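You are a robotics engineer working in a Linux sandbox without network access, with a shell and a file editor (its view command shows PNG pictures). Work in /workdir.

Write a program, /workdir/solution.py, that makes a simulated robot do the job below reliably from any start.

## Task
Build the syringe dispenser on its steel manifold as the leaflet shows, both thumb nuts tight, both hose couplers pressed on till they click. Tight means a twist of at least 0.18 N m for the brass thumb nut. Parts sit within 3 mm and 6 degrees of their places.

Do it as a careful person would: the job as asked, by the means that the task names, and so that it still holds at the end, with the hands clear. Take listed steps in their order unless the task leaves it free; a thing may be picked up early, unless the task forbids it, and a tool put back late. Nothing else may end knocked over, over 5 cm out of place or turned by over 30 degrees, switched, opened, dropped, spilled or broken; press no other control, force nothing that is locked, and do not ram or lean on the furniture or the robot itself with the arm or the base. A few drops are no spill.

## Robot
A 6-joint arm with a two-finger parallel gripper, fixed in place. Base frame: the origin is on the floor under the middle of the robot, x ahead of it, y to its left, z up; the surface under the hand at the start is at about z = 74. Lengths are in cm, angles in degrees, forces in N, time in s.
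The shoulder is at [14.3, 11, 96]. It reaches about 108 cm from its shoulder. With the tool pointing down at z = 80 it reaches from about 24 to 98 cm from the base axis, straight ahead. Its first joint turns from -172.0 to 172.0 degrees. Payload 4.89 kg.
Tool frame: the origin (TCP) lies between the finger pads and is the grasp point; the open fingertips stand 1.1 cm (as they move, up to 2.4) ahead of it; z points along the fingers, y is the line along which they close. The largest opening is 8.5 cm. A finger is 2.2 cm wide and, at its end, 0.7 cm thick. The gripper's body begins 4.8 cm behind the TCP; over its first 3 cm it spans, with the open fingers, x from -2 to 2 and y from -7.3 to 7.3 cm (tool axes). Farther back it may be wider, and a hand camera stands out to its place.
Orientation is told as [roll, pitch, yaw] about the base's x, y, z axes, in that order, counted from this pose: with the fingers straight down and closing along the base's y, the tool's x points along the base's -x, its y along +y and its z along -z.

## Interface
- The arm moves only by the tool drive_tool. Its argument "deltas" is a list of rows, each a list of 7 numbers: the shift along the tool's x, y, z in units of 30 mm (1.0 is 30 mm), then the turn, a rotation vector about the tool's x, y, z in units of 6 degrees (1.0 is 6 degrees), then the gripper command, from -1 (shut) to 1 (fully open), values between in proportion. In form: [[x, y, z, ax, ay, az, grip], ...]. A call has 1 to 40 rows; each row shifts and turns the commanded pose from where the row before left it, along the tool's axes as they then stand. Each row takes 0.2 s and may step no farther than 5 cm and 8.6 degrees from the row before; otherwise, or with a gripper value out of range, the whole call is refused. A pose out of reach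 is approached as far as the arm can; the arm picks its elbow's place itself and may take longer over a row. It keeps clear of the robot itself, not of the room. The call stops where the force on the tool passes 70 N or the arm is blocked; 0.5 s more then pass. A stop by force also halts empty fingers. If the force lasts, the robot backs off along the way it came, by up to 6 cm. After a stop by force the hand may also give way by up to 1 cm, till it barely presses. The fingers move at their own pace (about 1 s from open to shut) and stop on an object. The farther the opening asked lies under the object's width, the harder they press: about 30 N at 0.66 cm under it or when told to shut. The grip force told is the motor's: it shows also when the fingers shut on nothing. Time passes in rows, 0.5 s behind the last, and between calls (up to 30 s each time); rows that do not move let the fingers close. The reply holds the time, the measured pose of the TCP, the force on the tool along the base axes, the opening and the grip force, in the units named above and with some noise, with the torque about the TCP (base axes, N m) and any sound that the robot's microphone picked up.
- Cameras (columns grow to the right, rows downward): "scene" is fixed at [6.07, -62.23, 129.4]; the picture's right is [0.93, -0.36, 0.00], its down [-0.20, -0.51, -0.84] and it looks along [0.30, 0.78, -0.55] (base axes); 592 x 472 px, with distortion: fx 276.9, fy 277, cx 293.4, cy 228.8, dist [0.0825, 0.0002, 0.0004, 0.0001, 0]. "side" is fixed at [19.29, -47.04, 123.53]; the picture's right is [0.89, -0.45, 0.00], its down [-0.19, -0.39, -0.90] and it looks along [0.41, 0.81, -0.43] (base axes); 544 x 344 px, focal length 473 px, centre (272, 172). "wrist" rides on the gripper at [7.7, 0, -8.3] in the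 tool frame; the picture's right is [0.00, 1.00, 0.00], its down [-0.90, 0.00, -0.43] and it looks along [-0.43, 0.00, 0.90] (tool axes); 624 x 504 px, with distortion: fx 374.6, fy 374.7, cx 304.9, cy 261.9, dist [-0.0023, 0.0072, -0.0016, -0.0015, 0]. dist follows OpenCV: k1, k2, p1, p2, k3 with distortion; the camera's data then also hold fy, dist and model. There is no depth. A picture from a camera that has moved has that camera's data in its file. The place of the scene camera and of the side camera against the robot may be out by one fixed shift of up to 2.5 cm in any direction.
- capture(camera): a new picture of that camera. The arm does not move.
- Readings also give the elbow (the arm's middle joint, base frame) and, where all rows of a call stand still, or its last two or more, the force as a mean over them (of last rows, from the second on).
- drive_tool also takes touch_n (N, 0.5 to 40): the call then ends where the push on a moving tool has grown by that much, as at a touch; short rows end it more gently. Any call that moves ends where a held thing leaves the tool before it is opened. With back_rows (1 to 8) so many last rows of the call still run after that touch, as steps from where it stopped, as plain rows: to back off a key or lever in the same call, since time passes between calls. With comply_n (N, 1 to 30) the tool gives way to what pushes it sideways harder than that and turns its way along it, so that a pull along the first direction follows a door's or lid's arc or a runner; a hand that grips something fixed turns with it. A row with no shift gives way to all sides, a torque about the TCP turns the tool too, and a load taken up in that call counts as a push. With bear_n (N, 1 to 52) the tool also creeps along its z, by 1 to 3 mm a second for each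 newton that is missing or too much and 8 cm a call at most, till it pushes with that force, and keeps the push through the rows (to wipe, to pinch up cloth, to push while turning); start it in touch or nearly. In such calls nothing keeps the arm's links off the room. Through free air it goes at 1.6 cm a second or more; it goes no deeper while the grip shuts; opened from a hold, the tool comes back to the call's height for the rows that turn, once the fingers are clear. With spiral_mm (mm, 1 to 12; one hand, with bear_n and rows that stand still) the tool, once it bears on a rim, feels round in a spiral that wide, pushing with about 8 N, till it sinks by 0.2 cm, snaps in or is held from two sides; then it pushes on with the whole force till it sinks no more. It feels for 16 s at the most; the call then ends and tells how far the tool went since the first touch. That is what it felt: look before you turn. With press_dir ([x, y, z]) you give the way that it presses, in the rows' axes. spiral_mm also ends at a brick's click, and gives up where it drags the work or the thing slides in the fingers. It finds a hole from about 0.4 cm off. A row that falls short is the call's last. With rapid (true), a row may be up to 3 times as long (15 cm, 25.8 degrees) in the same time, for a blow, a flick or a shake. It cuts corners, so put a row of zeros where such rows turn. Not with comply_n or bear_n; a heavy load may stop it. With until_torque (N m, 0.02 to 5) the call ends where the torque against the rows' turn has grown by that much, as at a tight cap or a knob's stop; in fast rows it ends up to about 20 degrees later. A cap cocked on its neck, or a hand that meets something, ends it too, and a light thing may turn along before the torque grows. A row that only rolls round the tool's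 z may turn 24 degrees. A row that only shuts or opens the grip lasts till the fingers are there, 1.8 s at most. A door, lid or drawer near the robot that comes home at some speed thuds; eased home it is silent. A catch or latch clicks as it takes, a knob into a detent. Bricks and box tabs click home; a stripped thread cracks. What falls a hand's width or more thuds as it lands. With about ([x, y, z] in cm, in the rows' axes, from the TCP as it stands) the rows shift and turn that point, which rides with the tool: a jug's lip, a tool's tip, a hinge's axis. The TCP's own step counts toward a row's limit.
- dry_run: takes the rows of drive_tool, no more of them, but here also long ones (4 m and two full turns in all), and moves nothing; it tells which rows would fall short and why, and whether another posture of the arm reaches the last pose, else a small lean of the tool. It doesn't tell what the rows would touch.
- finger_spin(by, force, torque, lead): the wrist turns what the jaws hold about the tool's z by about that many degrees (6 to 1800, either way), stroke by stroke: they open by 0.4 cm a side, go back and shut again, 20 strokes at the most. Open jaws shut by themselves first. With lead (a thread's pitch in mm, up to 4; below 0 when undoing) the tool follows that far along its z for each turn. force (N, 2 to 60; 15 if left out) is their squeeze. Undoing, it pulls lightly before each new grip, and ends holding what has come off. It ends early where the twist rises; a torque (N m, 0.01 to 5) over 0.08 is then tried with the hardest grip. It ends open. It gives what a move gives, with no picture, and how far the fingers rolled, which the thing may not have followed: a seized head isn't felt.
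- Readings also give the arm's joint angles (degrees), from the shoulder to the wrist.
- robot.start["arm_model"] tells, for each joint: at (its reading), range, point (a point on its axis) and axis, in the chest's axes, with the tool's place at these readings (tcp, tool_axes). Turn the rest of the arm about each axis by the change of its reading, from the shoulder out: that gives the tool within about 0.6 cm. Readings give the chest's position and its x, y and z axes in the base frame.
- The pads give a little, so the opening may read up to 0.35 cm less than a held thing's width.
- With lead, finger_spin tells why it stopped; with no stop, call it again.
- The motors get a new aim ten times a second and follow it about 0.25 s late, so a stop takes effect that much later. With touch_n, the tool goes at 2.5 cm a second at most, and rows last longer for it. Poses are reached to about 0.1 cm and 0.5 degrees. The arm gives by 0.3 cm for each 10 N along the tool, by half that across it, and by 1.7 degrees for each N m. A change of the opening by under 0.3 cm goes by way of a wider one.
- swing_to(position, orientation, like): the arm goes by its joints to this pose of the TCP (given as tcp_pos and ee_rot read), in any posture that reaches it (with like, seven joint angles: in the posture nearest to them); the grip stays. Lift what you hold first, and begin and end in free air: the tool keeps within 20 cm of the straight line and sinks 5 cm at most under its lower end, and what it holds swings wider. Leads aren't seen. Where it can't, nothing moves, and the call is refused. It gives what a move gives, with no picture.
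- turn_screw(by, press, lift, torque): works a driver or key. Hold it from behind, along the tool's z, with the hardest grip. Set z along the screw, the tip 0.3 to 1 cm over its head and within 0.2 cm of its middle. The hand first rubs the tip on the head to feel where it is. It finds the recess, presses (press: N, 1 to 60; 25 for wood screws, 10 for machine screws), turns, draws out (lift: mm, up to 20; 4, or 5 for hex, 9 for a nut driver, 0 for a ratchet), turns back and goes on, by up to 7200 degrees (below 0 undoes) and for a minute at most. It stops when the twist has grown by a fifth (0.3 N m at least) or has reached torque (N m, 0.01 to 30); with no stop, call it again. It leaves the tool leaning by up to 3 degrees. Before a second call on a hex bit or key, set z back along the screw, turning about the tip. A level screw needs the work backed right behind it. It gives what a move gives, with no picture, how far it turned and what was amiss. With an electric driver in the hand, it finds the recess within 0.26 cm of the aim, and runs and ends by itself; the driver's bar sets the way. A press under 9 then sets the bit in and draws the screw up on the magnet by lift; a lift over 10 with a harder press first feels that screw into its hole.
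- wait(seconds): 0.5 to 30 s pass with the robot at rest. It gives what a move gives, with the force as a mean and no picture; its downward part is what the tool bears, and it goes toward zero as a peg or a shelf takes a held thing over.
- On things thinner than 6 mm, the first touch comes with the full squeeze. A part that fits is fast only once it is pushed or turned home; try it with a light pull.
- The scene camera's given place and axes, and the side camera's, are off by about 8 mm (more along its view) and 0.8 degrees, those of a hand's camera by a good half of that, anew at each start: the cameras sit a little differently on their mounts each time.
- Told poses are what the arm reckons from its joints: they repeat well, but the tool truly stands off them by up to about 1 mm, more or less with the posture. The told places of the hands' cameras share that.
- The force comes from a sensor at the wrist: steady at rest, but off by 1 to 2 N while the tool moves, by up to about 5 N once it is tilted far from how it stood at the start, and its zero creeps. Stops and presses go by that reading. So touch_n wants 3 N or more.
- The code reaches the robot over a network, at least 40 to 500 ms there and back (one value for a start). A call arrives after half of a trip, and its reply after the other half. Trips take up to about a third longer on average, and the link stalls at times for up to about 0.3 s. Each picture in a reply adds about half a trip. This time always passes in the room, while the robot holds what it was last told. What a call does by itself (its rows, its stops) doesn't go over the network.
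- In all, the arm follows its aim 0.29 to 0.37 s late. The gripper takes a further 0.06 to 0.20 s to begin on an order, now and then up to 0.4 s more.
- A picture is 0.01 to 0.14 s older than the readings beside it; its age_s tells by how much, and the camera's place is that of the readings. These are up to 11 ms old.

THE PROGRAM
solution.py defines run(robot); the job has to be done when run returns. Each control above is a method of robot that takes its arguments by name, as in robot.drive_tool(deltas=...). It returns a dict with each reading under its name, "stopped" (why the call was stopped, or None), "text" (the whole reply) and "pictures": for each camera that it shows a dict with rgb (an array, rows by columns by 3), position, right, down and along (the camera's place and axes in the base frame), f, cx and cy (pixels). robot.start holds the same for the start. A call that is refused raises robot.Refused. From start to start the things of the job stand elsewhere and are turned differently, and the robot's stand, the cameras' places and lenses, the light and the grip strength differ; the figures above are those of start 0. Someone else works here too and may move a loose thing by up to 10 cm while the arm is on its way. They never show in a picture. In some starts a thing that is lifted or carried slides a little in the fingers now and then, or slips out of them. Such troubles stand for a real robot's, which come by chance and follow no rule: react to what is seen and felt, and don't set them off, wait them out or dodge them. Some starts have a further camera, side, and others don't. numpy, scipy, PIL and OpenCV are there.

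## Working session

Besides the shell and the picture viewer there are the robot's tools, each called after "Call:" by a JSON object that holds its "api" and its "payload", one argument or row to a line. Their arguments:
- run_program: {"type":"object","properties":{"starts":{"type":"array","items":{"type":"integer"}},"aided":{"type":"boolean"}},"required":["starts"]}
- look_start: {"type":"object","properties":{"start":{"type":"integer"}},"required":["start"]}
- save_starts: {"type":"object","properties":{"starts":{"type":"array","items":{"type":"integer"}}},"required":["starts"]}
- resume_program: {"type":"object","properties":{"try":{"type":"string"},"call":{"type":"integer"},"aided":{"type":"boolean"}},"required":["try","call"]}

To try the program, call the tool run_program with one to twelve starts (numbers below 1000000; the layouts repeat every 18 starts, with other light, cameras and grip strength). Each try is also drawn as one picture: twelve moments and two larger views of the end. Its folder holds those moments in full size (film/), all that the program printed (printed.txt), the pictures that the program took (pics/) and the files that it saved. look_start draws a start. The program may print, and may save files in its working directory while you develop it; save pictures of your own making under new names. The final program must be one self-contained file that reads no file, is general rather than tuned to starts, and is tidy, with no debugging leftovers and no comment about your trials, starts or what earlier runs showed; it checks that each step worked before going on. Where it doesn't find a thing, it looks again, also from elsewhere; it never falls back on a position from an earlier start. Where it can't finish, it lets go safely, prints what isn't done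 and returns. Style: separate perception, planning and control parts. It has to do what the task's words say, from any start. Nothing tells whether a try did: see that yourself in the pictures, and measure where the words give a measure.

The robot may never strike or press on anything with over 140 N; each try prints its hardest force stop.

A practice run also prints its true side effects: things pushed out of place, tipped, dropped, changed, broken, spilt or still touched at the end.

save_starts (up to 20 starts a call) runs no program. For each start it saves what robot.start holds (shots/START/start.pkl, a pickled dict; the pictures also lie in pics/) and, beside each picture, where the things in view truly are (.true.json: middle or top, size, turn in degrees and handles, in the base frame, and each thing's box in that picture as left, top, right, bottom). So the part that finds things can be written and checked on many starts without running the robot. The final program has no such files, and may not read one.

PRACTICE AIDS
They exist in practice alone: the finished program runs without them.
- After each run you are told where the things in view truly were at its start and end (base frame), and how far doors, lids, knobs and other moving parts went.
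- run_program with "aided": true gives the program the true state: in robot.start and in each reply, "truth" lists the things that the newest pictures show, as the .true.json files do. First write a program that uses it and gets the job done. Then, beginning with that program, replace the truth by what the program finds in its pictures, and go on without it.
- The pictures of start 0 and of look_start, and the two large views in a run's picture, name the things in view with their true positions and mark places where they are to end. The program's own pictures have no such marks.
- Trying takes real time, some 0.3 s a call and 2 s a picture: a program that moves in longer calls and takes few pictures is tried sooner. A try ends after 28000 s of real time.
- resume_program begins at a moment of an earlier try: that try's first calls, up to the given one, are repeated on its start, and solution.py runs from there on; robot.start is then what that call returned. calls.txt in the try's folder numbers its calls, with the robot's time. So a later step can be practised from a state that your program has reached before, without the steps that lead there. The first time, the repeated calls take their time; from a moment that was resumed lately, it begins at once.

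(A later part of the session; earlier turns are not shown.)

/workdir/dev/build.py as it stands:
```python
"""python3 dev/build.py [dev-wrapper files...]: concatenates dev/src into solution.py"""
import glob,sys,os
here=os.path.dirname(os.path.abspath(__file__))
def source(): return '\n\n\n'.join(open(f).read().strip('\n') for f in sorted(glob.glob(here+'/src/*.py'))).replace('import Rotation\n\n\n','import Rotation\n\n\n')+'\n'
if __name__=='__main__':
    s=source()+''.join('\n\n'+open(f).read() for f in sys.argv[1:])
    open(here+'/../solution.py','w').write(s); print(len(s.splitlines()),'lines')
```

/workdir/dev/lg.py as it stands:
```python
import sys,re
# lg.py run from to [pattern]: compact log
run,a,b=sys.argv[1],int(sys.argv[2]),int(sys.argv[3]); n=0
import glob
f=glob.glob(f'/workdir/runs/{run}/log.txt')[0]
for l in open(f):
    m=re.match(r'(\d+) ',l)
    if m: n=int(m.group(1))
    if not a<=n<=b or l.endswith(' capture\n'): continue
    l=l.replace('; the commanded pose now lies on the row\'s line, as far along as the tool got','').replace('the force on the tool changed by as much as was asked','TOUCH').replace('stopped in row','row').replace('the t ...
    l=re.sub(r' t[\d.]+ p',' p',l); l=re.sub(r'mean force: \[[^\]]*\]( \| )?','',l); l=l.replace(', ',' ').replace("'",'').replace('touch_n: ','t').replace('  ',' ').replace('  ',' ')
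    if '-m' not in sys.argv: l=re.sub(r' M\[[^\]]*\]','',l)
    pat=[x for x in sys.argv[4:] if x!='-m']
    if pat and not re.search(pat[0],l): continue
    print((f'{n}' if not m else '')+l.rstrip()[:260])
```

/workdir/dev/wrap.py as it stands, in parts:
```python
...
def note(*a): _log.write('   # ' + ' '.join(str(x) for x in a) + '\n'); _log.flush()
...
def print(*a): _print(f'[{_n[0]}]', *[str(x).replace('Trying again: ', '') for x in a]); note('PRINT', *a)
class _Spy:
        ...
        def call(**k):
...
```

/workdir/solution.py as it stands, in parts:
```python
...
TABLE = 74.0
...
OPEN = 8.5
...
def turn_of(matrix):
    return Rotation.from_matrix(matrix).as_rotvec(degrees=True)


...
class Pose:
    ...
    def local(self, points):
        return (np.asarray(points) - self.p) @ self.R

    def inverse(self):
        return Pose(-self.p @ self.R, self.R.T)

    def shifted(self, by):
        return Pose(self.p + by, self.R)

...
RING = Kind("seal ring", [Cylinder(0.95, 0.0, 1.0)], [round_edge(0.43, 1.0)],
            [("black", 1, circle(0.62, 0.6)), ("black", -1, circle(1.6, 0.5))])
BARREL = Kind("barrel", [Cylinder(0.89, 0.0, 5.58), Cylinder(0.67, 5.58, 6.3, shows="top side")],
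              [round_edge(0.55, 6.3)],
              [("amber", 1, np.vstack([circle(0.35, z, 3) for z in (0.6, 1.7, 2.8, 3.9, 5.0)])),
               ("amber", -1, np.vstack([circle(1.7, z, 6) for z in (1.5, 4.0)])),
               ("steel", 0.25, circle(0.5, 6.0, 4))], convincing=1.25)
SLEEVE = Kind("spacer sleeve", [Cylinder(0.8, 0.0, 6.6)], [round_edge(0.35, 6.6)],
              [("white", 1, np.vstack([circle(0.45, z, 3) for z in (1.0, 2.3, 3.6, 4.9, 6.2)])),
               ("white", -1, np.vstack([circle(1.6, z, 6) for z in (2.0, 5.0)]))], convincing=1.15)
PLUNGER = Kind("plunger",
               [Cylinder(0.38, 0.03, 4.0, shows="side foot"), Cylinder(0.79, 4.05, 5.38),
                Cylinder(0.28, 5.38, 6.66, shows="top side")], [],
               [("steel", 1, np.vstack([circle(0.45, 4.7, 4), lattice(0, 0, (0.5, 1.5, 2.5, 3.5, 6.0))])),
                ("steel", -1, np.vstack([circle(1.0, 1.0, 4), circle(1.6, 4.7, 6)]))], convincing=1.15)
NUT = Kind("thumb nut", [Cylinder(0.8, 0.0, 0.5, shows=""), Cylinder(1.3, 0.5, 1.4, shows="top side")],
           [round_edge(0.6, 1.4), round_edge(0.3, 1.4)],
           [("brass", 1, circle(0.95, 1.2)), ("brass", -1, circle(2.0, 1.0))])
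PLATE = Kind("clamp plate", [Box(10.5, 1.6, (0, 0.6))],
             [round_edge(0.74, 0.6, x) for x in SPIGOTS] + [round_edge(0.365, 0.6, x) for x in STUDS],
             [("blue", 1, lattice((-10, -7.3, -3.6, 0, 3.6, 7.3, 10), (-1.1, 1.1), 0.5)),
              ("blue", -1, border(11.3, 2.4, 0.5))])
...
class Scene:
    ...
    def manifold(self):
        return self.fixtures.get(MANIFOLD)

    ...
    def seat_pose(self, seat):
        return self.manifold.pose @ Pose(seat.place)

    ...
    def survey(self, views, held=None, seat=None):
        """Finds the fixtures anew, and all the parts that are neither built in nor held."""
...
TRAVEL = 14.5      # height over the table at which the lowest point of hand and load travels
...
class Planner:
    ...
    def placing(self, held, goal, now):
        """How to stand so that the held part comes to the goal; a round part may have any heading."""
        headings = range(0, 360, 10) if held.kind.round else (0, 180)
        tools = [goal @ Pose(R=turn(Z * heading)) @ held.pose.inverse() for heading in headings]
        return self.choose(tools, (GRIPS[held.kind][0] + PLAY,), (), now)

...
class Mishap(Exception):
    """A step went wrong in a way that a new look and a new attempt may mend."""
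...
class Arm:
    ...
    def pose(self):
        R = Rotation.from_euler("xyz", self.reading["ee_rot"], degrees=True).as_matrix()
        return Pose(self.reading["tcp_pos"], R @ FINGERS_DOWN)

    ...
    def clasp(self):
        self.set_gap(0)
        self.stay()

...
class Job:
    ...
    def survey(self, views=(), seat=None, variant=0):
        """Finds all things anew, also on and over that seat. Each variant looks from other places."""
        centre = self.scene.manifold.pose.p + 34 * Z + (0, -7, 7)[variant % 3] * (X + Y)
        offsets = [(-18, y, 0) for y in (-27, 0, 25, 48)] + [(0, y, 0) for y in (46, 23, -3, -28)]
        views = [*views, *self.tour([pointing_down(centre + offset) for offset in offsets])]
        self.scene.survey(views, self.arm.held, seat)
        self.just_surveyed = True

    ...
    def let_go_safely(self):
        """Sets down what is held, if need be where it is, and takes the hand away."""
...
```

```bash
cd /workdir && cat > dev/drill.py <<'E'
# ---------------- drill: lets parts go on the way, to practise the recovery ----------------
_plan = {}; _rng = [None]; _seat = [None]
_SPAN = (0.25, 0.9)
_steps0 = leaflet_steps
def leaflet_steps():
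    steps = _steps0()
    rng = _rng[0] = np.random.default_rng(int(_R[0].arm.robot.start['pictures']['wrist']['rgb'].sum()))
    for name, seats in steps:
        if rng.random() < (0.5 if name in ('clamp plate', 'drive bar') else 0.85): _plan[seats[rng.integers(len(seats))]] = rng.uniform(*_SPAN)
    return steps
_mount0 = Job.mount
def _mount(s, seat):
    if seat not in _plan: return _mount0(s, seat)
    share, arm = _plan.pop(seat), s.arm
    stance = s.planner.placing(arm.held, s.scene.seat_pose(seat), arm.pose)
    route = s.planner.route(arm.pose, arm.joints, stance.tool.shifted((TRAVEL - seat.place[2]) * Z), arm.gap, arm.held)
    k = max(1, int(share * len(route))); poses = route[:k + 2]
    steps = [a.inverse() @ b for a, b in zip([arm.pose, *poses], poses)]
    loose = 2 * (arm.gap + 0.8) / OPEN - 1
    rows = [[*map(float, st.p / 3), *map(float, turn_of(st.R) / 6), -1.0 if i < k else loose] for i, st in enumerate(steps)] + [[0] * 6 + [loose]]
    at = route[min(k, len(route) - 1)] @ arm.held.pose
    note('DRILL', seat.kind.name, 'at', at.p - (0, 0, TABLE), 'manifold frame', s.scene.manifold.pose.local(at.p))
    arm.call(arm.robot.drive_tool, deltas=rows[:40]); arm.held = None; arm.clasp()
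    raise Mishap(f'DRILL {seat.kind.name.split()[-1]}')
Job.mount = _mount
_fit0 = Job.fit; _lost = []
def _fit(s, seat):
    needs = {BARREL: (RING,), PLUNGER: (RING, BARREL), NUT: (SLEEVE, PLATE), PLATE: (SLEEVE,)}.get(seat.kind, ())
    if any(l.kind in needs and (l.place[0] == seat.place[0] or l.kind in (SLEEVE, PLATE)) for l in _lost): return
    try: _fit0(s, seat)
    except Unfinished as e:
        print('LOST', e); _lost.append(seat); s.let_go_safely(); s.survey()
Job.fit = _fit
E
python3 dev/build.py dev/wrap.py dev/drill.py && rm -rf /tmp/src_016 && cp -r dev/src /tmp/src_016 && python3 -c "import ast;ast.parse(open('solution.py').read())"
```

```text
2002 lines
```

```bash
cd /workdir && wc -l solution.py && tail -5 solution.py && ls runs | tail -3 && ls /tmp/src_016
```

```text
2002 solution.py
    if any(l.kind in needs and (l.place[0] == seat.place[0] or l.kind in (SLEEVE, PLATE)) for l in _lost): return
    try: _fit0(s, seat)
    except Unfinished as e:
        print('LOST', e); _lost.append(seat); s.let_go_safely(); s.survey()
Job.fit = _fit
015_start7
015_start8
015_start9
00_head.py
10_models.py
20_perception.py
25_survey.py
30_planning.py
40_control.py
50_job.py
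```

Call:
{"api": "run_program", "payload": {
  "starts": [1011,1014,1015,1018,1019,1023,1025,1010,1012,1016],
  "aided": true
}}

```text
start 1011: the program ran to its end; ended at 2167 s after 867 calls; force stops 0; side effects: none; picture: runs/016_start1011/film.png
truly, at the start (base frame, cm): dispenser manifold middle [57.6, 20.0, 79.6], turned -96.0 degrees; seal ring middle [46.2, 54.5, 74.5], turned 47.0 degrees; amber barrel middle [50.4, 43.1, 77.2], turned -44.0 degrees; plunger middle [72.1, 1.4, 77.8], turned -77.0 degrees; seal ring middle [43.9, 41.9, 74.5], turned -118.0 degrees; amber barrel middle [49.4, 31.5, 77.2], turned -54.0 degrees; plunger middle [73.1, -3.1, 77.8], turned -77.0 degrees; seal ring middle [60.4, 45.6, 74.5], turned -122.0 degrees; amber barrel middle [65.5, 58.8, 77.2], turned -46.0 degrees; plunger middle [74.2, -7.6, 77.8], turned -77.0 degrees; seal ring middle [54.5, 46.6, 74.5], turned 114.0 degrees; amber barrel middle [72.4, 31.9, 77.2], turned 13.0 degrees; plunger middle [75.2, -12.1, 77.8], turned -77.0 degrees; clamp plate middle [61.5, -5.6, 75.9], turned -82.0 degrees; drive bar middle [54.5, -6.6, 76.1], turned -82.0 degrees; spacer sleeve middle [66.2, 39.7, 78.5], turned -92.0 degrees
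truly, at the end (base frame, cm): dispenser manifold middle [57.6, 20.0, 79.6], turned -96.0 degrees; seal ring middle [58.0, 14.5, 77.1], turned 49.0 degrees; amber barrel middle [58.4, 18.0, 80.7], turned -39.0 degrees; plunger middle [59.1, 25.2, 83.2], turned -52.0 degrees; seal ring middle [59.1, 25.2, 77.1], turned -119.0 degrees; amber barrel middle [59.1, 25.2, 80.7], turned -53.0 degrees; plunger middle [58.7, 21.7, 83.2], turned -73.0 degrees; seal ring middle [58.7, 21.7, 77.1], turned 10.0 degrees; amber barrel middle [58.1, 14.5, 80.8], turned -42.0 degrees; plunger middle [58.1, 14.6, 83.3], turned -107.0 degrees; seal ring middle [58.4, 18.1, 77.1], turned 119.0 degrees; amber barrel middle [58.8, 21.6, 80.7], turned 15.0 degrees; plunger middle [58.3, 18.0, 83.2], turned -53.0 degrees; clamp plate middle [58.6, 19.9, 83.5], turned -96.0 degrees; drive bar middle [46.3, 14.7, 75.1], turned -100.0 degrees; spacer sleeve middle [59.5, 28.8, 79.9], turned -35.0 degrees
[70] DRILL coupler.
[104] the fingers did not close on the red coupler.
[224] DRILL ring.
[406] DRILL sleeve.
[498] DRILL nut.
[623] DRILL plunger.
[720] DRILL bar.
[741] no drive bar was found.
[762] no drive bar was found.
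[783] no drive bar was found.
[804] no drive bar was found.
[825] no drive bar was found.
[846] no drive bar was found.
[846] LOST the drive bar could not be put on
[867] The dispenser is built.

start 1014: the program ran to its end; ended at 2246 s after 1024 calls; force stops 0; side effects: none; picture: runs/016_start1014/film.png
truly, at the start (base frame, cm): dispenser manifold middle [68.6, 13.3, 79.6], turned -92.0 degrees; seal ring middle [58.1, 45.1, 74.5], turned -32.0 degrees; amber barrel middle [59.8, 15.9, 77.2], turned -105.0 degrees; plunger middle [79.5, -6.7, 77.8], turned -101.0 degrees; seal ring middle [68.4, 50.6, 74.5], turned 65.0 degrees; amber barrel middle [73.2, 53.4, 77.2], turned 54.0 degrees; plunger middle [78.6, -11.2, 77.8], turned -101.0 degrees; seal ring middle [61.4, 23.0, 74.5], turned -143.0 degrees; amber barrel middle [80.8, 35.0, 77.2], turned 129.0 degrees; plunger middle [77.7, -15.7, 77.8], turned -101.0 degrees; seal ring middle [50.7, 2.3, 74.5], turned 39.0 degrees; amber barrel middle [76.2, 29.5, 77.2], turned 38.0 degrees; plunger middle [76.9, -20.3, 77.8], turned -101.0 degrees; clamp plate middle [66.5, -15.7, 75.9], turned -104.0 degrees; drive bar middle [59.7, -14.0, 76.1], turned -104.0 degrees; spacer sleeve middle [69.5, 33.5, 78.5], turned -90.0 degrees
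truly, at the end (base frame, cm): dispenser manifold middle [68.7, 13.3, 79.6], turned -92.0 degrees; seal ring middle [69.6, 11.4, 77.1], turned -14.0 degrees; amber barrel middle [69.9, 18.6, 80.8], turned -72.0 degrees; plunger middle [69.9, 18.5, 83.3], turned -87.0 degrees; seal ring middle [69.5, 7.8, 77.1], turned 90.0 degrees; amber barrel middle [69.5, 7.8, 80.7], turned 53.0 degrees; plunger middle [69.8, 14.9, 83.3], turned -91.0 degrees; seal ring middle [69.8, 18.6, 77.1], turned -127.0 degrees; amber barrel middle [69.7, 11.4, 80.8], turned 108.0 degrees; plunger middle [72.6, -13.1, 74.7], turned -153.0 degrees; seal ring middle [69.7, 15.1, 77.1], turned 33.0 degrees; amber barrel middle [69.8, 15.0, 80.8], turned 33.0 degrees; plunger middle [69.7, 11.3, 83.3], turned -85.0 degrees; clamp plate middle [69.7, 13.1, 83.5], turned -92.0 degrees; drive bar middle [79.9, 14.8, 74.5], turned -100.0 degrees; spacer sleeve middle [70.0, 22.2, 79.9], turned -88.0 degrees
[72] DRILL coupler.
[174] the fingers did not close on the seal ring.
[249] DRILL barrel.
[385] DRILL sleeve.
[499] DRILL nut.
[598] DRILL plunger.
[648] there is no room to take the plunger.
[676] there is no room to take the plunger.
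[704] there is no room to take the plunger.
[731] the plunger is not where it was.
[759] there is no room to take the plunger.
[787] there is no room to take the plunger.
[815] there is no room to take the plunger.
[815] LOST the plunger could not be put on
[847] the drive bar did not find its way on.
[855] the drive bar did not find its way on.
[897] the drive bar did not find its way on.
[905] the drive bar did not find its way on.
[947] the drive bar did not find its way on.
[955] the drive bar did not find its way on.
[997] the drive bar did not find its way on.
[997] LOST the drive bar could not be put on
[1024] The dispenser is built.

start 1015: the program ran to its end; ended at 1805 s after 999 calls; force stops 0; side effects: none; picture: runs/016_start1015/film.png
truly, at the start (base frame, cm): dispenser manifold middle [72.8, 26.5, 79.6], turned -118.0 degrees; seal ring middle [58.6, 20.6, 74.5], turned 25.0 degrees; amber barrel middle [60.5, 26.2, 77.2], turned -178.0 degrees; plunger middle [82.8, 2.1, 77.8], turned -95.0 degrees; seal ring middle [65.1, 69.0, 74.5], turned 55.0 degrees; amber barrel middle [78.7, 54.5, 78.3], turned -133.0 degrees; plunger middle [82.4, -2.5, 77.8], turned -95.0 degrees; seal ring middle [54.9, 54.5, 74.5], turned -78.0 degrees; amber barrel middle [81.5, 62.6, 77.2], turned 61.0 degrees; plunger middle [82.0, -7.0, 77.8], turned -95.0 degrees; seal ring middle [56.2, 14.4, 74.5], turned -125.0 degrees; amber barrel middle [68.5, 61.7, 77.2], turned 76.0 degrees; plunger middle [81.5, -11.6, 77.8], turned -95.0 degrees; clamp plate middle [61.7, 0.2, 75.9], turned -98.0 degrees; drive bar middle [54.7, 1.1, 76.1], turned -98.0 degrees; spacer sleeve middle [79.6, 42.2, 78.5], turned -89.0 degrees
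truly, at the end (base frame, cm): dispenser manifold middle [72.8, 26.5, 79.6], turned -118.0 degrees; seal ring middle [76.1, 30.8, 77.1], turned 7.0 degrees; amber barrel middle [76.2, 30.8, 80.7], turned -176.0 degrees; plunger middle [74.4, 27.7, 83.2], turned -83.0 degrees; seal ring middle [71.1, 21.3, 77.1], turned 116.0 degrees; amber barrel middle [74.4, 27.7, 80.7], turned -131.0 degrees; plunger middle [76.2, 30.9, 83.2], turned -93.0 degrees; seal ring middle [72.8, 24.5, 77.1], turned -83.0 degrees; amber barrel middle [71.1, 21.3, 80.7], turned 116.0 degrees; plunger middle [72.8, 24.5, 83.2], turned -93.0 degrees; seal ring middle [74.5, 27.7, 77.1], turned -100.0 degrees; amber barrel middle [72.8, 24.5, 80.7], turned 77.0 degrees; plunger middle [71.1, 21.4, 83.2], turned -57.0 degrees; clamp plate middle [62.7, 2.5, 76.2], turned -97.0 degrees; drive bar middle [66.8, 17.5, 77.1], turned -114.0 degrees; spacer sleeve middle [69.5, 18.1, 79.9], turned 173.0 degrees
[73] DRILL coupler.
[194] DRILL ring.
[244] the fingers did not close on the seal ring.
[398] DRILL barrel.
[450] DRILL sleeve.
[558] DRILL plate.
[582] there is no room to take the clamp plate.
[606] there is no room to take the clamp plate.
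[630] there is no room to take the clamp plate.
[654] there is no room to take the clamp plate.
[678] there is no room to take the clamp plate.
[702] there is no room to take the clamp plate.
[702] LOST the clamp plate could not be put on
[795] DRILL plunger.
[852] DRILL bar.
[873] no drive bar was found.
[894] no drive bar was found.
[915] no drive bar was found.
[936] no drive bar was found.
[957] no drive bar was found.
[978] no drive bar was found.
[978] LOST the drive bar could not be put on
[999] The dispenser is built.

start 1018: the program ran to its end; ended at 2343 s after 979 calls; force stops 0; side effects: none; picture: runs/016_start1018/film.png
truly, at the start (base frame, cm): dispenser manifold middle [72.0, 22.4, 79.6], turned -80.0 degrees; seal ring middle [74.4, 38.0, 74.5], turned -4.0 degrees; amber barrel middle [60.5, 44.6, 77.2], turned -68.0 degrees; plunger middle [86.4, 0.9, 77.8], turned -91.0 degrees; seal ring middle [65.2, 43.8, 74.5], turned -65.0 degrees; amber barrel middle [89.3, 36.9, 77.2], turned 48.0 degrees; plunger middle [86.3, -3.7, 77.8], turned -91.0 degrees; seal ring middle [78.9, 37.7, 74.5], turned -41.0 degrees; amber barrel middle [66.9, 56.3, 77.2], turned -2.0 degrees; plunger middle [86.2, -8.3, 77.8], turned -91.0 degrees; seal ring middle [66.2, 37.0, 74.5], turned 29.0 degrees; amber barrel middle [86.0, 59.3, 77.2], turned 18.0 degrees; plunger middle [86.1, -12.9, 77.8], turned -91.0 degrees; clamp plate middle [77.2, -5.9, 75.9], turned -74.0 degrees; drive bar middle [70.5, -7.8, 76.1], turned -74.0 degrees; spacer sleeve middle [79.5, 43.5, 78.5], turned -90.0 degrees
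truly, at the end (base frame, cm): dispenser manifold middle [72.0, 22.4, 79.6], turned -80.0 degrees; seal ring middle [72.7, 24.3, 77.1], turned -6.0 degrees; amber barrel middle [72.7, 24.3, 80.7], turned -91.0 degrees; plunger middle [72.1, 27.9, 83.2], turned -41.0 degrees; seal ring middle [69.9, 23.2, 77.1], turned -29.0 degrees; amber barrel middle [72.1, 27.8, 80.7], turned 9.0 degrees; plunger middle [78.1, 17.2, 74.7], turned -166.0 degrees; seal ring middle [73.3, 20.7, 77.1], turned -47.0 degrees; amber barrel middle [73.3, 20.7, 80.7], turned -11.0 degrees; plunger middle [72.7, 24.3, 83.2], turned -70.0 degrees; amber barrel middle [86.0, 59.3, 77.2], turned 18.0 degrees; plunger middle [73.3, 20.7, 83.2], turned -44.0 degrees; clamp plate middle [73.1, 22.5, 83.5], turned -80.0 degrees; drive bar middle [62.5, 12.2, 74.5], turned 100.0 degrees; spacer sleeve middle [71.5, 31.4, 79.9], turned -88.0 degrees; spacer sleeve middle [74.5, 13.7, 79.9], turned -82.0 degrees
[43] DRILL coupler.
[197] DRILL ring.
[221] there is no room to take the seal ring.
[245] there is no room to take the seal ring.
[269] there is no room to take the seal ring.
[293] there is no room to take the seal ring.
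[317] there is no room to take the seal ring.
[341] there is no room to take the seal ring.
[341] LOST the seal ring could not be put on
[368] DRILL barrel.
[482] DRILL sleeve.
[591] DRILL nut.
[645] the thumb nut is not in the fingers.
[722] DRILL plunger.
[802] the drive bar did not find its way on.
[810] the drive bar did not find its way on.
[852] the drive bar did not find its way on.
[860] the drive bar did not find its way on.
[902] the drive bar did not find its way on.
[910] the drive bar did not find its way on.
[952] the drive bar did not find its way on.
[952] LOST the drive bar could not be put on
[979] The dispenser is built.

start 1019: the program ran to its end; ended at 2447 s after 909 calls; force stops 0; side effects: none; picture: runs/016_start1019/film.png
truly, at the start (base frame, cm): dispenser manifold middle [60.5, 7.6, 79.6], turned -75.0 degrees; seal ring middle [53.4, 48.2, 74.5], turned -5.0 degrees; amber barrel middle [41.8, 38.2, 77.2], turned 164.0 degrees; plunger middle [65.9, -14.6, 77.8], turned -82.0 degrees; seal ring middle [71.8, 32.9, 74.5], turned 165.0 degrees; amber barrel middle [50.7, 33.2, 77.2], turned 30.0 degrees; plunger middle [66.6, -19.1, 77.8], turned -82.0 degrees; seal ring middle [47.2, 54.6, 74.5], turned -52.0 degrees; amber barrel middle [63.9, 21.9, 77.2], turned -173.0 degrees; plunger middle [67.2, -23.7, 77.8], turned -82.0 degrees; seal ring middle [54.1, 52.9, 74.5], turned 127.0 degrees; amber barrel middle [70.4, 20.0, 77.2], turned -63.0 degrees; plunger middle [67.9, -28.2, 77.8], turned -82.0 degrees; clamp plate middle [47.3, -20.4, 75.9], turned -111.0 degrees; drive bar middle [40.7, -17.9, 76.1], turned -111.0 degrees; spacer sleeve middle [59.5, 28.5, 78.5], turned -90.0 degrees
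truly, at the end (base frame, cm): dispenser manifold middle [60.5, 7.6, 79.6], turned -75.0 degrees; seal ring middle [61.0, 9.5, 77.1], turned -25.0 degrees; amber barrel middle [58.1, 6.3, 78.9], turned -156.0 degrees; plunger middle [60.1, 13.1, 83.2], turned -62.0 degrees; seal ring middle [60.1, 13.0, 77.1], turned 100.0 degrees; amber barrel middle [61.9, 6.1, 80.7], turned 32.0 degrees; plunger middle [61.0, 9.6, 83.2], turned -60.0 degrees; seal ring middle [62.9, 2.6, 77.1], turned 12.0 degrees; amber barrel middle [61.0, 9.6, 80.7], turned -173.0 degrees; plunger middle [69.0, -6.8, 74.7], turned -13.0 degrees; seal ring middle [61.9, 6.1, 77.1], turned 130.0 degrees; amber barrel middle [60.1, 13.1, 80.7], turned -62.0 degrees; plunger middle [62.0, 6.1, 83.2], turned -72.0 degrees; clamp plate middle [61.5, 7.9, 83.5], turned -75.0 degrees; drive bar middle [49.1, 7.5, 74.5], turned 100.0 degrees; spacer sleeve middle [63.8, -0.9, 79.9], turned -113.0 degrees
[99] DRILL ring.
[282] DRILL barrel.
[303] no barrel was found.
[324] no barrel was found.
[345] no barrel was found.
[366] no barrel was found.
[387] no barrel was found.
[408] no barrel was found.
[408] LOST the barrel could not be put on
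[435] DRILL sleeve.
[550] DRILL nut.
[674] DRILL plunger.
[732] the drive bar did not find its way on.
[740] the drive bar did not find its way on.
[782] the drive bar did not find its way on.
[790] the drive bar did not find its way on.
[832] the drive bar did not find its way on.
[840] the drive bar did not find its way on.
[882] the drive bar did not find its way on.
[882] LOST the drive bar could not be put on
[909] The dispenser is built.

start 1023: the program ran to its end; ended at 2184 s after 923 calls; force stops 0; side effects: dp nut1 on the floor; picture: runs/016_start1023/film.png
truly, at the start (base frame, cm): dispenser manifold middle [71.2, 15.2, 79.6], turned -81.0 degrees; seal ring middle [58.1, 29.0, 74.5], turned -146.0 degrees; amber barrel middle [86.7, 34.1, 77.2], turned -88.0 degrees; plunger middle [79.1, -9.4, 77.8], turned -81.0 degrees; seal ring middle [80.3, 21.4, 74.5], turned -76.0 degrees; amber barrel middle [71.0, 49.5, 77.2], turned 101.0 degrees; plunger middle [79.8, -14.0, 77.8], turned -81.0 degrees; seal ring middle [81.1, 11.0, 74.5], turned 166.0 degrees; amber barrel middle [71.3, 28.9, 77.2], turned 15.0 degrees; plunger middle [80.5, -18.5, 77.8], turned -81.0 degrees; seal ring middle [65.7, 40.8, 74.5], turned 153.0 degrees; amber barrel middle [83.8, 30.1, 77.2], turned -121.0 degrees; plunger middle [81.2, -23.1, 77.8], turned -81.0 degrees; clamp plate middle [67.5, -15.8, 75.9], turned -77.0 degrees; drive bar middle [60.7, -17.3, 76.1], turned -77.0 degrees; spacer sleeve middle [74.5, 33.5, 78.5], turned -90.0 degrees
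truly, at the end (base frame, cm): dispenser manifold middle [71.2, 15.2, 79.6], turned -81.0 degrees; seal ring middle [72.5, 13.7, 77.1], turned -171.0 degrees; amber barrel middle [73.0, 10.1, 80.7], turned 171.0 degrees; plunger middle [71.3, 20.8, 83.2], turned -102.0 degrees; seal ring middle [71.9, 17.2, 77.1], turned -89.0 degrees; amber barrel middle [72.5, 13.6, 80.7], turned 52.0 degrees; plunger middle [71.9, 17.2, 83.2], turned -82.0 degrees; seal ring middle [71.2, 20.7, 77.1], turned -146.0 degrees; amber barrel middle [71.2, 20.8, 80.7], turned 14.0 degrees; plunger middle [72.5, 13.7, 83.2], turned -82.0 degrees; seal ring middle [73.0, 10.1, 77.1], turned 152.0 degrees; amber barrel middle [71.9, 17.2, 80.7], turned -121.0 degrees; plunger middle [73.0, 10.2, 83.2], turned -92.0 degrees; clamp plate middle [72.1, 15.4, 83.5], turned -81.0 degrees; drive bar middle [72.1, 15.4, 85.8], turned -80.0 degrees; spacer sleeve middle [73.6, 6.5, 79.9], turned -171.0 degrees
[43] DRILL coupler.
[175] DRILL ring.
[318] DRILL barrel.
[427] DRILL sleeve.
[537] DRILL plate.
[588] DRILL nut.
[634] no thumb nut was found.
[655] no thumb nut was found.
[676] no thumb nut was found.
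[697] no thumb nut was found.
[718] no thumb nut was found.
[739] no thumb nut was found.
[760] no thumb nut was found.
[760] LOST the thumb nut could not be put on
[853] DRILL plunger.
[923] The dispenser is built.

start 1025: the program ran to its end; ended at 2368 s after 1196 calls; force stops 0; side effects: none; picture: runs/016_start1025/film.png
truly, at the start (base frame, cm): dispenser manifold middle [69.0, 29.8, 79.6], turned -92.0 degrees; seal ring middle [47.7, 43.9, 74.5], turned 109.0 degrees; amber barrel middle [59.5, 30.2, 77.2], turned 178.0 degrees; plunger middle [78.5, 16.1, 77.8], turned -94.0 degrees; seal ring middle [59.2, 33.9, 74.5], turned -133.0 degrees; amber barrel middle [54.9, 56.7, 77.2], turned 127.0 degrees; plunger middle [78.2, 11.5, 77.8], turned -94.0 degrees; seal ring middle [76.1, 75.5, 74.5], turned -168.0 degrees; amber barrel middle [81.7, 29.5, 77.2], turned -72.0 degrees; plunger middle [77.8, 6.9, 77.8], turned -94.0 degrees; seal ring middle [51.8, 43.8, 74.5], turned 15.0 degrees; amber barrel middle [52.4, 46.2, 77.2], turned 112.0 degrees; plunger middle [77.5, 2.3, 77.8], turned -94.0 degrees; clamp plate middle [61.8, 3.7, 75.9], turned -68.0 degrees; drive bar middle [55.4, 1.1, 76.1], turned -68.0 degrees; spacer sleeve middle [71.5, 47.0, 78.5], turned -99.0 degrees
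truly, at the end (base frame, cm): dispenser manifold middle [69.0, 29.8, 79.6], turned -92.0 degrees; seal ring middle [70.0, 31.5, 77.1], turned -67.0 degrees; amber barrel middle [70.2, 35.2, 80.7], turned 174.0 degrees; plunger middle [70.1, 31.5, 83.2], turned -58.0 degrees; seal ring middle [70.2, 35.2, 77.1], turned -157.0 degrees; amber barrel middle [69.8, 24.3, 80.7], turned 125.0 degrees; plunger middle [70.0, 27.9, 83.2], turned -97.0 degrees; seal ring middle [69.8, 24.4, 77.1], turned 167.0 degrees; amber barrel middle [70.1, 31.6, 80.7], turned -22.0 degrees; plunger middle [72.1, 18.7, 76.7], turned -108.0 degrees; seal ring middle [69.9, 27.9, 77.1], turned 10.0 degrees; amber barrel middle [69.9, 28.0, 80.7], turned 108.0 degrees; plunger middle [70.2, 35.2, 83.2], turned -97.0 degrees; clamp plate middle [61.8, 3.7, 75.9], turned -68.0 degrees; drive bar middle [58.2, 35.3, 74.5], turned 80.0 degrees; spacer sleeve middle [66.8, 42.0, 74.8], turned 96.0 degrees
[43] DRILL coupler.
[154] DRILL ring.
[182] the fingers did not close on the seal ring.
[314] DRILL barrel.
[408] DRILL sleeve.
[436] there is no room to take the spacer sleeve.
[464] there is no room to take the spacer sleeve.
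[492] there is no room to take the spacer sleeve.
[520] there is no room to take the spacer sleeve.
[548] there is no room to take the spacer sleeve.
[576] there is no room to take the spacer sleeve.
[576] LOST the spacer sleeve could not be put on
[600] there is no room to take the spacer sleeve.
[628] there is no room to take the spacer sleeve.
[656] there is no room to take the spacer sleeve.
[684] there is no room to take the spacer sleeve.
[712] there is no room to take the spacer sleeve.
[740] there is no room to take the spacer sleeve.
[768] there is no room to take the spacer sleeve.
[768] LOST the spacer sleeve could not be put on
[861] DRILL plunger.
[882] no plunger was found.
[903] no plunger was found.
[924] no plunger was found.
[945] no plunger was found.
[966] no plunger was found.
[987] no plunger was found.
[987] LOST the plunger could not be put on
[1019] the drive bar did not find its way on.
[1027] the drive bar did not find its way on.
[1069] the drive bar did not find its way on.
[1077] the drive bar did not find its way on.
[1119] the drive bar did not find its way on.
[1127] the drive bar did not find its way on.
[1169] the drive bar did not find its way on.
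[1169] LOST the drive bar could not be put on
[1196] The dispenser is built.

start 1010: the program ran to its end; ended at 2225 s after 986 calls; force stops 0; side effects: none; picture: runs/016_start1010/film.png
truly, at the start (base frame, cm): dispenser manifold middle [71.3, 20.4, 79.6], turned -90.0 degrees; seal ring middle [63.3, 17.4, 74.5], turned -79.0 degrees; amber barrel middle [52.4, 43.7, 77.2], turned -163.0 degrees; plunger middle [72.6, 0.4, 77.8], turned -78.0 degrees; seal ring middle [64.8, 56.4, 74.5], turned 176.0 degrees; amber barrel middle [50.8, 37.7, 77.2], turned -142.0 degrees; plunger middle [73.5, -4.1, 77.8], turned -78.0 degrees; seal ring middle [51.0, 15.8, 74.5], turned -126.0 degrees; amber barrel middle [66.3, 38.7, 74.9], turned 87.0 degrees; plunger middle [74.5, -8.6, 77.8], turned -78.0 degrees; seal ring middle [58.9, 31.6, 74.5], turned 177.0 degrees; amber barrel middle [80.2, 57.6, 77.2], turned -56.0 degrees; plunger middle [75.4, -13.1, 77.8], turned -78.0 degrees; clamp plate middle [57.5, 1.9, 75.9], turned -59.0 degrees; drive bar middle [51.5, -1.7, 76.1], turned -59.0 degrees; spacer sleeve middle [72.8, 40.4, 78.5], turned -90.0 degrees
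truly, at the end (base frame, cm): dispenser manifold middle [71.3, 20.4, 79.6], turned -91.0 degrees; seal ring middle [72.4, 25.8, 77.1], turned -44.0 degrees; amber barrel middle [72.3, 22.2, 80.7], turned -167.0 degrees; plunger middle [73.5, 9.0, 76.7], turned -37.0 degrees; seal ring middle [72.2, 15.0, 77.1], turned -134.0 degrees; amber barrel middle [72.4, 25.7, 80.8], turned -147.0 degrees; plunger middle [72.3, 22.2, 83.2], turned -67.0 degrees; seal ring middle [72.3, 18.6, 77.1], turned -128.0 degrees; amber barrel middle [72.2, 15.0, 80.7], turned -4.0 degrees; plunger middle [72.4, 25.7, 83.3], turned -26.0 degrees; seal ring middle [72.3, 22.2, 77.1], turned 164.0 degrees; amber barrel middle [72.3, 18.6, 80.7], turned -59.0 degrees; plunger middle [72.3, 18.5, 83.2], turned -61.0 degrees; clamp plate middle [72.3, 20.3, 83.5], turned -91.0 degrees; drive bar middle [58.4, 21.9, 74.5], turned -100.0 degrees; spacer sleeve middle [72.3, 29.4, 79.9], turned -110.0 degrees
[43] DRILL coupler.
[168] DRILL ring.
[403] DRILL sleeve.
[494] DRILL nut.
[575] DRILL plunger.
[662] no plunger was found.
[683] no plunger was found.
[704] no plunger was found.
[725] no plunger was found.
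[746] no plunger was found.
[767] no plunger was found.
[788] no plunger was found.
[788] LOST the plunger could not be put on
[815] DRILL bar.
[851] the drive bar did not find its way on.
[859] the drive bar did not find its way on.
[901] the drive bar did not find its way on.
[909] the drive bar did not find its way on.
[951] the drive bar did not find its way on.
[959] the drive bar did not find its way on.
[959] LOST the drive bar could not be put on
[986] The dispenser is built.

start 1012: the program ran to its end; ended at 2407 s after 1105 calls; force stops 0; side effects: none; picture: runs/016_start1012/film.png
truly, at the start (base frame, cm): dispenser manifold middle [69.3, 7.1, 79.6], turned -70.0 degrees; seal ring middle [49.7, 2.2, 74.5], turned -2.0 degrees; amber barrel middle [65.1, 44.3, 77.2], turned -86.0 degrees; plunger middle [78.3, -8.0, 77.8], turned -94.0 degrees; seal ring middle [49.6, 36.2, 74.5], turned 107.0 degrees; amber barrel middle [51.4, 35.6, 77.2], turned -82.0 degrees; plunger middle [78.0, -12.5, 77.8], turned -94.0 degrees; seal ring middle [59.9, 55.1, 74.5], turned 9.0 degrees; amber barrel middle [60.6, 29.7, 77.2], turned 124.0 degrees; plunger middle [77.7, -17.1, 77.8], turned -94.0 degrees; seal ring middle [80.4, 18.5, 74.5], turned -91.0 degrees; amber barrel middle [67.1, 51.0, 77.2], turned 31.0 degrees; plunger middle [77.4, -21.7, 77.8], turned -94.0 degrees; clamp plate middle [63.1, -15.8, 75.9], turned -57.0 degrees; drive bar middle [57.2, -19.7, 76.1], turned -57.0 degrees; spacer sleeve middle [69.0, 25.0, 78.5], turned -86.0 degrees
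truly, at the end (base frame, cm): dispenser manifold middle [69.3, 7.1, 79.6], turned -70.0 degrees; seal ring middle [68.3, 12.5, 77.1], turned 60.0 degrees; amber barrel middle [70.8, 5.8, 80.7], turned -84.0 degrees; plunger middle [76.3, -4.5, 74.7], turned -30.0 degrees; seal ring middle [70.8, 5.7, 77.1], turned 118.0 degrees; amber barrel middle [69.6, 9.2, 80.7], turned -92.0 degrees; plunger middle [70.8, 5.8, 83.2], turned -94.0 degrees; seal ring middle [72.1, 2.4, 77.1], turned -11.0 degrees; amber barrel middle [68.3, 12.5, 80.7], turned 119.0 degrees; plunger middle [69.6, 9.2, 83.2], turned -114.0 degrees; seal ring middle [69.6, 9.2, 77.1], turned -90.0 degrees; amber barrel middle [72.1, 2.4, 80.7], turned -82.0 degrees; plunger middle [68.3, 12.6, 83.2], turned -94.0 degrees; clamp plate middle [66.1, -11.0, 74.3], turned -59.0 degrees; drive bar middle [65.4, -3.2, 74.5], turned -53.0 degrees; spacer sleeve middle [67.1, 15.9, 79.9], turned -87.0 degrees
[98] DRILL ring.
[192] the fingers did not close on the seal ring.
[310] DRILL barrel.
[457] DRILL plate.
[481] there is no room to take the clamp plate.
[511] there is no room to take the clamp plate.
[540] the clamp plate is not where it was.
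[570] there is no room to take the clamp plate.
[600] there is no room to take the clamp plate.
[624] there is no room to take the clamp plate.
[624] LOST the clamp plate could not be put on
[673] DRILL plunger.
[745] there is no room to take the plunger.
[773] there is no room to take the plunger.
[801] there is no room to take the plunger.
[829] there is no room to take the plunger.
[857] there is no room to take the plunger.
[885] there is no room to take the plunger.
[913] there is no room to take the plunger.
[913] LOST the plunger could not be put on
[940] DRILL bar.
[964] there is no room to take the drive bar.
[988] there is no room to take the drive bar.
[1012] there is no room to take the drive bar.
[1036] there is no room to take the drive bar.
[1060] there is no room to take the drive bar.
[1084] there is no room to take the drive bar.
[1084] LOST the drive bar could not be put on
[1105] The dispenser is built.

start 1016: the program ran to its end; ended at 2011 s after 1092 calls; force stops 0; side effects: none; picture: runs/016_start1016/film.png
truly, at the start (base frame, cm): dispenser manifold middle [73.2, 21.4, 79.6], turned 1.0 degrees; seal ring middle [62.3, 68.6, 74.5], turned -71.0 degrees; amber barrel middle [63.5, 59.4, 77.2], turned -142.0 degrees; plunger middle [78.0, 6.0, 77.8], turned -76.0 degrees; seal ring middle [79.9, 66.6, 74.5], turned -176.0 degrees; amber barrel middle [57.4, 50.1, 77.2], turned 175.0 degrees; plunger middle [79.1, 1.5, 77.8], turned -76.0 degrees; seal ring middle [62.7, 51.5, 74.5], turned 70.0 degrees; amber barrel middle [60.7, 36.4, 77.2], turned 40.0 degrees; plunger middle [80.1, -3.0, 77.8], turned -76.0 degrees; seal ring middle [76.9, 40.9, 74.5], turned -23.0 degrees; amber barrel middle [70.3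, 50.0, 77.2], turned -60.0 degrees; plunger middle [81.2, -7.5, 77.8], turned -76.0 degrees; clamp plate middle [67.5, -3.3, 75.9], turned -114.0 degrees; drive bar middle [61.1, -0.4, 76.1], turned -114.0 degrees; spacer sleeve middle [75.9, 49.1, 78.5], turned -89.0 degrees
truly, at the end (base frame, cm): dispenser manifold middle [73.2, 21.4, 79.6], turned 1.0 degrees; seal ring middle [78.5, 22.5, 77.1], turned -131.0 degrees; amber barrel middle [78.6, 22.4, 80.7], turned 157.0 degrees; plunger middle [71.3, 22.4, 83.2], turned -76.0 degrees; seal ring middle [75.0, 22.5, 77.1], turned -156.0 degrees; amber barrel middle [71.3, 22.4, 80.7], turned 179.0 degrees; plunger middle [75.0, 22.4, 83.2], turned -76.0 degrees; seal ring middle [71.3, 22.4, 77.1], turned 71.0 degrees; amber barrel middle [75.0, 22.4, 80.7], turned -169.0 degrees; plunger middle [67.7, 22.4, 83.2], turned -76.0 degrees; seal ring middle [67.7, 22.4, 77.1], turned 21.0 degrees; amber barrel middle [67.8, 22.3, 80.7], turned -59.0 degrees; plunger middle [78.6, 22.4, 83.2], turned -75.0 degrees; clamp plate middle [68.8, 3.8, 75.8], turned -135.0 degrees; drive bar middle [61.1, -0.4, 76.1], turned -114.0 degrees; spacer sleeve middle [82.1, 22.5, 79.9], turned -57.0 degrees
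[43] DRILL coupler.
[132] DRILL ring.
[245] the seal ring is not made out in the hand.
[303] the barrel is not in the fingers.
[378] DRILL barrel.
[525] DRILL sleeve.
[593] the spacer sleeve is not in the fingers.
[643] the clamp plate is not in the fingers.
[672] the clamp plate is not where it was.
[701] the clamp plate is not where it was.
[730] the clamp plate is not where it was.
[759] the clamp plate is not where it was.
[788] the clamp plate is not where it was.
[817] the clamp plate is not where it was.
[817] LOST the clamp plate could not be put on
[927] something new may stand near the drive bar.
[951] there is no room to take the drive bar.
[975] there is no room to take the drive bar.
[999] there is no room to take the drive bar.
[1023] there is no room to take the drive bar.
[1047] there is no room to take the drive bar.
[1071] there is no room to take the drive bar.
[1071] LOST the drive bar could not be put on
[1092] The dispenser is built.
```

```bash
cd /workdir/dev && python3 lg.py 016_start1016 232 246 | cut -c1-200; echo ...; python3 lg.py 016_start1016 296 304| cut -c1-200; echo ...; python3 lg.py 016_start1016 585 594| cut -c1-200; echo ...; python3 lg.py 016_start1016 636 644| cut -c1-200; echo ...;  python3 lg.py 016_start1018 636 646| cut -c1-200
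```

```text
232 1r [0. 0. 0.] g5.5 p[74.95 22.49 90.76] e[-0.2 0.1 61.1] F[0.0 0.5 -0.1] g5.52/0.0
233 # confirm seal ring 0.85 1.71 [-0.02 -0.02 -0.1 ]
233 # TRUE seat seal ring [-0.04 -0.07 0.13] tilt 0
233 # PICK seal ring [62.19 68.5 73.87] [0. 0. 1.]
234 19r [-33.82 33.71 5.46] g8.5 p[62.19 68.46 85.17] e[-0.1 -0.1 59.9] F[-0.4 1.1 0.9] g8.51/0.0
235 # part at [62.29 68.57 74.37] strangers False
236 1r [-0.14 -0.04 -0.04] g3.3 p[62.3 68.58 85.19] e[-0.1 -0.2 59.9] F[-0.6 0.5 0.1] g3.29/0.2
236 # GRASP lean 0 gap 3.3 room 3.0
237 16r [0.03 0.01 7.84] g3.3 {t5} p[62.29 68.58 77.4] e[0.3 0.1 60.4] F[-0.6 0.6 0.7] g3.29/0.1
238 2r [ 0.01 -0.01 0.85] g3.3 {t5} p[62.24 68.54 76.52] e[-0.1 -0.1 59.9] F[0.2 0.4 0.8] g3.29/0.2
239 1r [0. 0. 0.] g0.0 p[62.24 68.54 76.51] e[-0.1 -0.1 59.9] F[-0.5 1.2 0.7] g1.89/43.8
240 # TRUE in hand [-0.08 -0.02 2.01] err [-0.03 -0.02 -0.13] tilt 0 tool 0
240 # in hand was [-0.04 0. 2.64] -0.1
240 # slid 0.52 [-0.11 -0. 0. ] swung 0.54 -1.4
240 # in hand now [-0.04 -0. 2.64] -0.1 merit 0.52
241 3r [-0. -0. -1.8] g0.0 p[62.23 68.54 78.27] e[-0.1 -0.1 59.9] F[0.1 0.5 0.1] g1.89/43.6
241 # MOUNT seal ring (5.4 1.0 2.6)
241 # placing room 0.25
242 19r [ 25.41 -41.43 -12.75] g0.0 p[78.53 22.52 91.22] e[-0.3 0.1 40.8] F[-0.6 0.5 -0.5] g1.89/44.1
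243 # TRUE in hand [-0.11 0.03 2.02] err [-0.06 0.03 -0.12] tilt 0 tool 0
243 # in hand was [-0.04 -0. 2.64] -0.1
243 # slid 0.44 [ 0. 0.01 -0.11] swung 0.66 -4.5
243 # in hand now [-0.04 0.01 2.64] -0.1 merit 0.44
243 # manifold 0.71 [73.09 21.39 73.87] 1.13
244 6r [0.11 0.03 8.31] g0.0 {t8} p[78.46 22.47 82.91] e[0.1 -0.2 40.8] F[-0.3 0.2 0.4] g1.89/43.6
245 # TRUE in hand [-0.04 -0.01 2.01] err [ 0. -0.02 -0.13] tilt 0 tool 0
245 # in hand was [-0.04 0.01 2.64] -0.1
245 # slid 0.28 [-0. -0.01 -0.11] swung 0.56 -4.6
245 # in hand now [-0.04 -0. 2.64] -0.1 merit 0.28
245 # PRINT Trying again: the seal ring is not made out in the hand.
246 6r [-0.03 0.01 -8.1 ] g0.0 p[78.36 22.49 91.05] e[0.1 -0.2 40.8] F[-0.1 0.4 0.0] g1.89/43.7
...
296 # part at [60.7 36.38 77.02] strangers False
297 1r [-0.06 -0.05 -0.05] g3.2 p[60.64 36.41 85.18] e[-0.1 0.1 0.0] F[-0.6 0.3 0.5] g3.24/0.1
297 # GRASP lean 0 gap 3.2 room 3.0
298 10r [-0.06 -0.03 4.88] g3.2 {t5} p[60.77 36.33 80.33] e[-0.1 0.1 0.0] F[-0.4 1.3 1.2] g3.24/0.1
299 2r [0.07 0.05 0.83] g3.2 {t5} p[60.78 36.44 79.54] e[-0.1 -0.4 0.0] F[0.0 0.5 0.7] g3.24/0.1
300 1r [0. 0. 0.] g0.0 p[60.77 36.44 79.55] e[-0.1 -0.4 0.0] F[0.0 0.7 0.6] g1.73/43.7
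301 # TRUE in hand [ 0.09 -0.04 2.35] err [-0.01 -0.04 -0.18] tilt 0 tool 0
301 # in hand was [0.11 0. 5.68] -0.4
301 # slid 0.69 [-0.09 -0.01 0. ] swung 0.68 0.3
301 # in hand now [ 0.11 -0.01 5.68] -0.4 merit 0.69
302 3r [-0.01 -0. -1.8 ] g0.0 p[60.69 36.44 81.34] e[-0.1 -0.4 0.0] F[0.1 1.0 -0.1] g1.73/44.0
302 # MOUNT barrel (-5.4 1.0 3.6)
302 # placing room 1.76
303 8r [ -7.12 -14.23 -12.65] g0.0 p[66.23 25.54 89.82] e[0.3 -0.1 1.0] F[-0.5 0.2 -0.3] g0.0/31.5 row 8: the held thing left the tool; the commanded pose is now the measured one
303 # TRUE new amber barrel [62.5 32.0 74.9] tilt 90
303 # PRINT Trying again: the barrel is not in the fingers.
304 1r [-0. 0.01 -0.97] g0.0 p[66.09 25.68 90.76] e[0.3 -0.2 1.0] F[-0.4 0.8 0.5] g0.0/30.9
...
585 13r [-9.38 0.01 0.57] g8.5 p[69.55 38.19 85.35] e[0.2 0.2 39.9] F[-0.8 0.7 0.7] g8.51/0.2
586 # part at [69.47 38.11 77.17] strangers False
587 1r [ 0.11 -0.01 0.02] g3.0 p[69.49 38.07 85.3] e[-0.1 -0.1 40.3] F[-0.6 1.0 1.2] g2.99/0.0
587 # GRASP lean 0 gap 3.0 room 3.0
588 9r [-0.01 0.05 4.39] g3.0 {t5} p[69.45 38.1 80.89] e[0.0 0.0 39.8] F[-0.6 1.4 1.1] g2.99/0.0
589 2r [-0.03 -0.01 0.78] g3.0 {t5} p[69.44 38.09 80.13] e[0.0 0.0 39.8] F[-0.2 0.8 1.5] g2.99/0.0
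590 1r [0. 0. 0.] g0.0 p[69.44 38.09 80.13] e[-0.1 0.0 40.3] F[-0.4 0.8 1.0] g1.61/43.6
591 # TRUE in hand [-0.05 -0.03 2.83] err [-0.01 -0.03 -0.13] tilt 180 tool 0
591 # in hand was [-0.04 0. 6.26] 0.0
591 # slid 0.54 [-0.12 -0.02 -0. ] swung 0.62 0.9
591 # in hand now [-0.04 -0.02 6.26] 0.0 merit 0.54
592 3r [ 0. -0. -1.8] g0.0 p[69.45 38.11 81.97] e[-0.1 -0.1 40.3] F[-0.9 0.9 0.0] g1.61/44.0
592 # MOUNT spacer sleeve (9.0 1.0 2.6)
592 # placing room 0.87
593 9r [ -0.94 -20.08 -12.64] g0.0 p[82.08 22.45 94.55] e[0.1 0.1 30.9] F[-0.3 0.8 1.0] g0.0/33.5
593 # TRUE new spacer sleeve [78.7 26.4 77.3] tilt 180
593 # PRINT Trying again: the spacer sleeve is not in the fingers.
594 1r [0. 0. 0.] g0.0 p[82.07 22.48 94.55] e[-0.1 0.1 31.0] F[-0.6 1.0 0.4] g0.0/33.4 row 1: the held thing left the tool; the commanded pose is now the measured one
...
636 # part at [67.43 -3.23 75.77] strangers False
637 1r [-0.16 -0.15 0.12] g4.6 p[67.43 -3.22 85.02] e[0.3 -0.1 65.8] F[-1.3 1.2 1.3] g4.65/0.0
637 # GRASP lean 0 gap 4.6 room 0.88
638 14r [ 0.01 -0.03 6.8 ] g4.6 {t5} p[67.44 -3.22 78.11] e[-0.1 -0.2 66.3] F[-0.2 1.1 0.9] g4.65/0.1
639 2r [0.01 0. 0.69] g4.6 {t5} p[67.45 -3.2 77.48] e[-0.2 0.2 66.3] F[-0.9 1.2 0.9] g4.65/0.1
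640 1r [0. 0. 0.] g0.0 p[67.45 -3.19 77.49] e[-0.3 0.2 65.9] F[-0.7 1.0 1.8] g3.2/43.8
641 # TRUE in hand [0.02 0.05 1.59] err [-0.01 0.05 -0.13] tilt 0 tool 0
641 # in hand was [ 0.03 -0. 2.02] 0.2
641 # slid 0.71 [-0.12 0. -0. ] swung 0.8 -0.5
641 # in hand now [0.03 0. 2.02] 0.2 merit 0.71
642 3r [ 0.01 -0.01 -1.8 ] g0.0 p[67.42 -3.2 79.28] e[-0.2 0.2 65.9] F[-0.8 1.0 -0.4] g3.2/43.6
642 # MOUNT clamp plate (0 1.0 9.2)
642 # placing room 1.24
643 11r [-18.9 16.06 -11.18] g0.0 p[71.55 15.52 88.74] e[0.0 0.2 18.9] F[-0.5 2.1 0.4] g0.0/35.0 row 11: the held thing left the tool; the commanded pose is now the measured one
643 # TRUE new clamp plate [68.8 3.8 75.8] tilt 10
643 # PRINT Trying again: the clamp plate is not in the fingers.
644 2r [ 0.01 0. -2.05] g0.0 p[71.53 15.29 90.73] e[-0.1 0.2 19.0] F[-0.4 1.2 -0.1] g0.0/35.5
...
636 # confirm thumb nut 0.83 1.91 [-0.05 -0.01 0.03]
636 # PICK thumb nut [86.68 38.18 73.92] [0. 0. 1.]
637 14r [-11.46 -1.36 8.71] g8.5 p[86.22 37.66 85.22] e[0.0 -40.0 50.1] F[1.0 -4.6 -0.3] g8.51/0.0
638 # part at [86.71 38.27 74.62] strangers False
639 1r [-0.05 0.02 0.01] g4.0 p[86.21 37.65 85.2] e[0.0 -40.0 50.0] F[0.8 -4.8 -0.6] g4.0/0.0
639 # GRASP lean 40 gap 4.0 room 0.16
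640 16r [4.87 0.02 5.89] g4.0 {t5} p[86.29 37.78 77.6] e[0.0 -40.0 50.0] F[1.0 -4.3 -0.1] g4.0/0.0
641 2r [ 0.61 -0.01 0.59] g4.0 {t5} p[86.31 37.72 77.38] e[-0.4 -40.3 50.3] F[1.1 -5.2 -0.7] g4.0/0.1 the forearm leant on something up to 22 N
642 1r [0. 0. 0.] g0.0 p[86.33 37.82 77.48] e[-0.3 -40.6 50.2] F[1.2 -5.1 -0.7] g2.56/26.2 the forearm leant on something up to 32 N | hardest press of base trunk or arm so far: 32 N
643 # in hand was [1.87 0. 3.09] -40.6
643 # slid 0.73 [-0.62 -0.01 0.53] swung 0.4 -4.4
643 # in hand now [ 1.25 -0.01 3.62] -40.6 merit 0.73
644 3r [-1.17 -0.01 -1.37] g0.0 p[86.23 37.73 78.59] e[0.2 -40.2 49.9] F[0.9 -5.1 -1.8] g2.56/26.4 the forearm leant on something up to 32 N | hardest press of base trunk or arm so far: 32 N
644 # PUT DOWN
645 14r [ 6.63 15.83 -9.38] g0.0 p[67.08 40.88 81.49] e[-0.5 -40.6 40.3] F[2.1 -5.1 -0.6] g0.0/2.2 hardest press of base trunk or arm so far: 32 N
645 # PRINT Trying again: the thumb nut is not in the fingers.
646 7r [-6.1 -0.06 -7.12] g0.0 p[67.06 40.87 81.48] e[-0.5 -40.5 40.3] F[1.3 -5.4 -0.3] g0.0/21.7 hardest press of base trunk or arm so far: 32 N | row 1: the held thing left the tool; the commanded p
```

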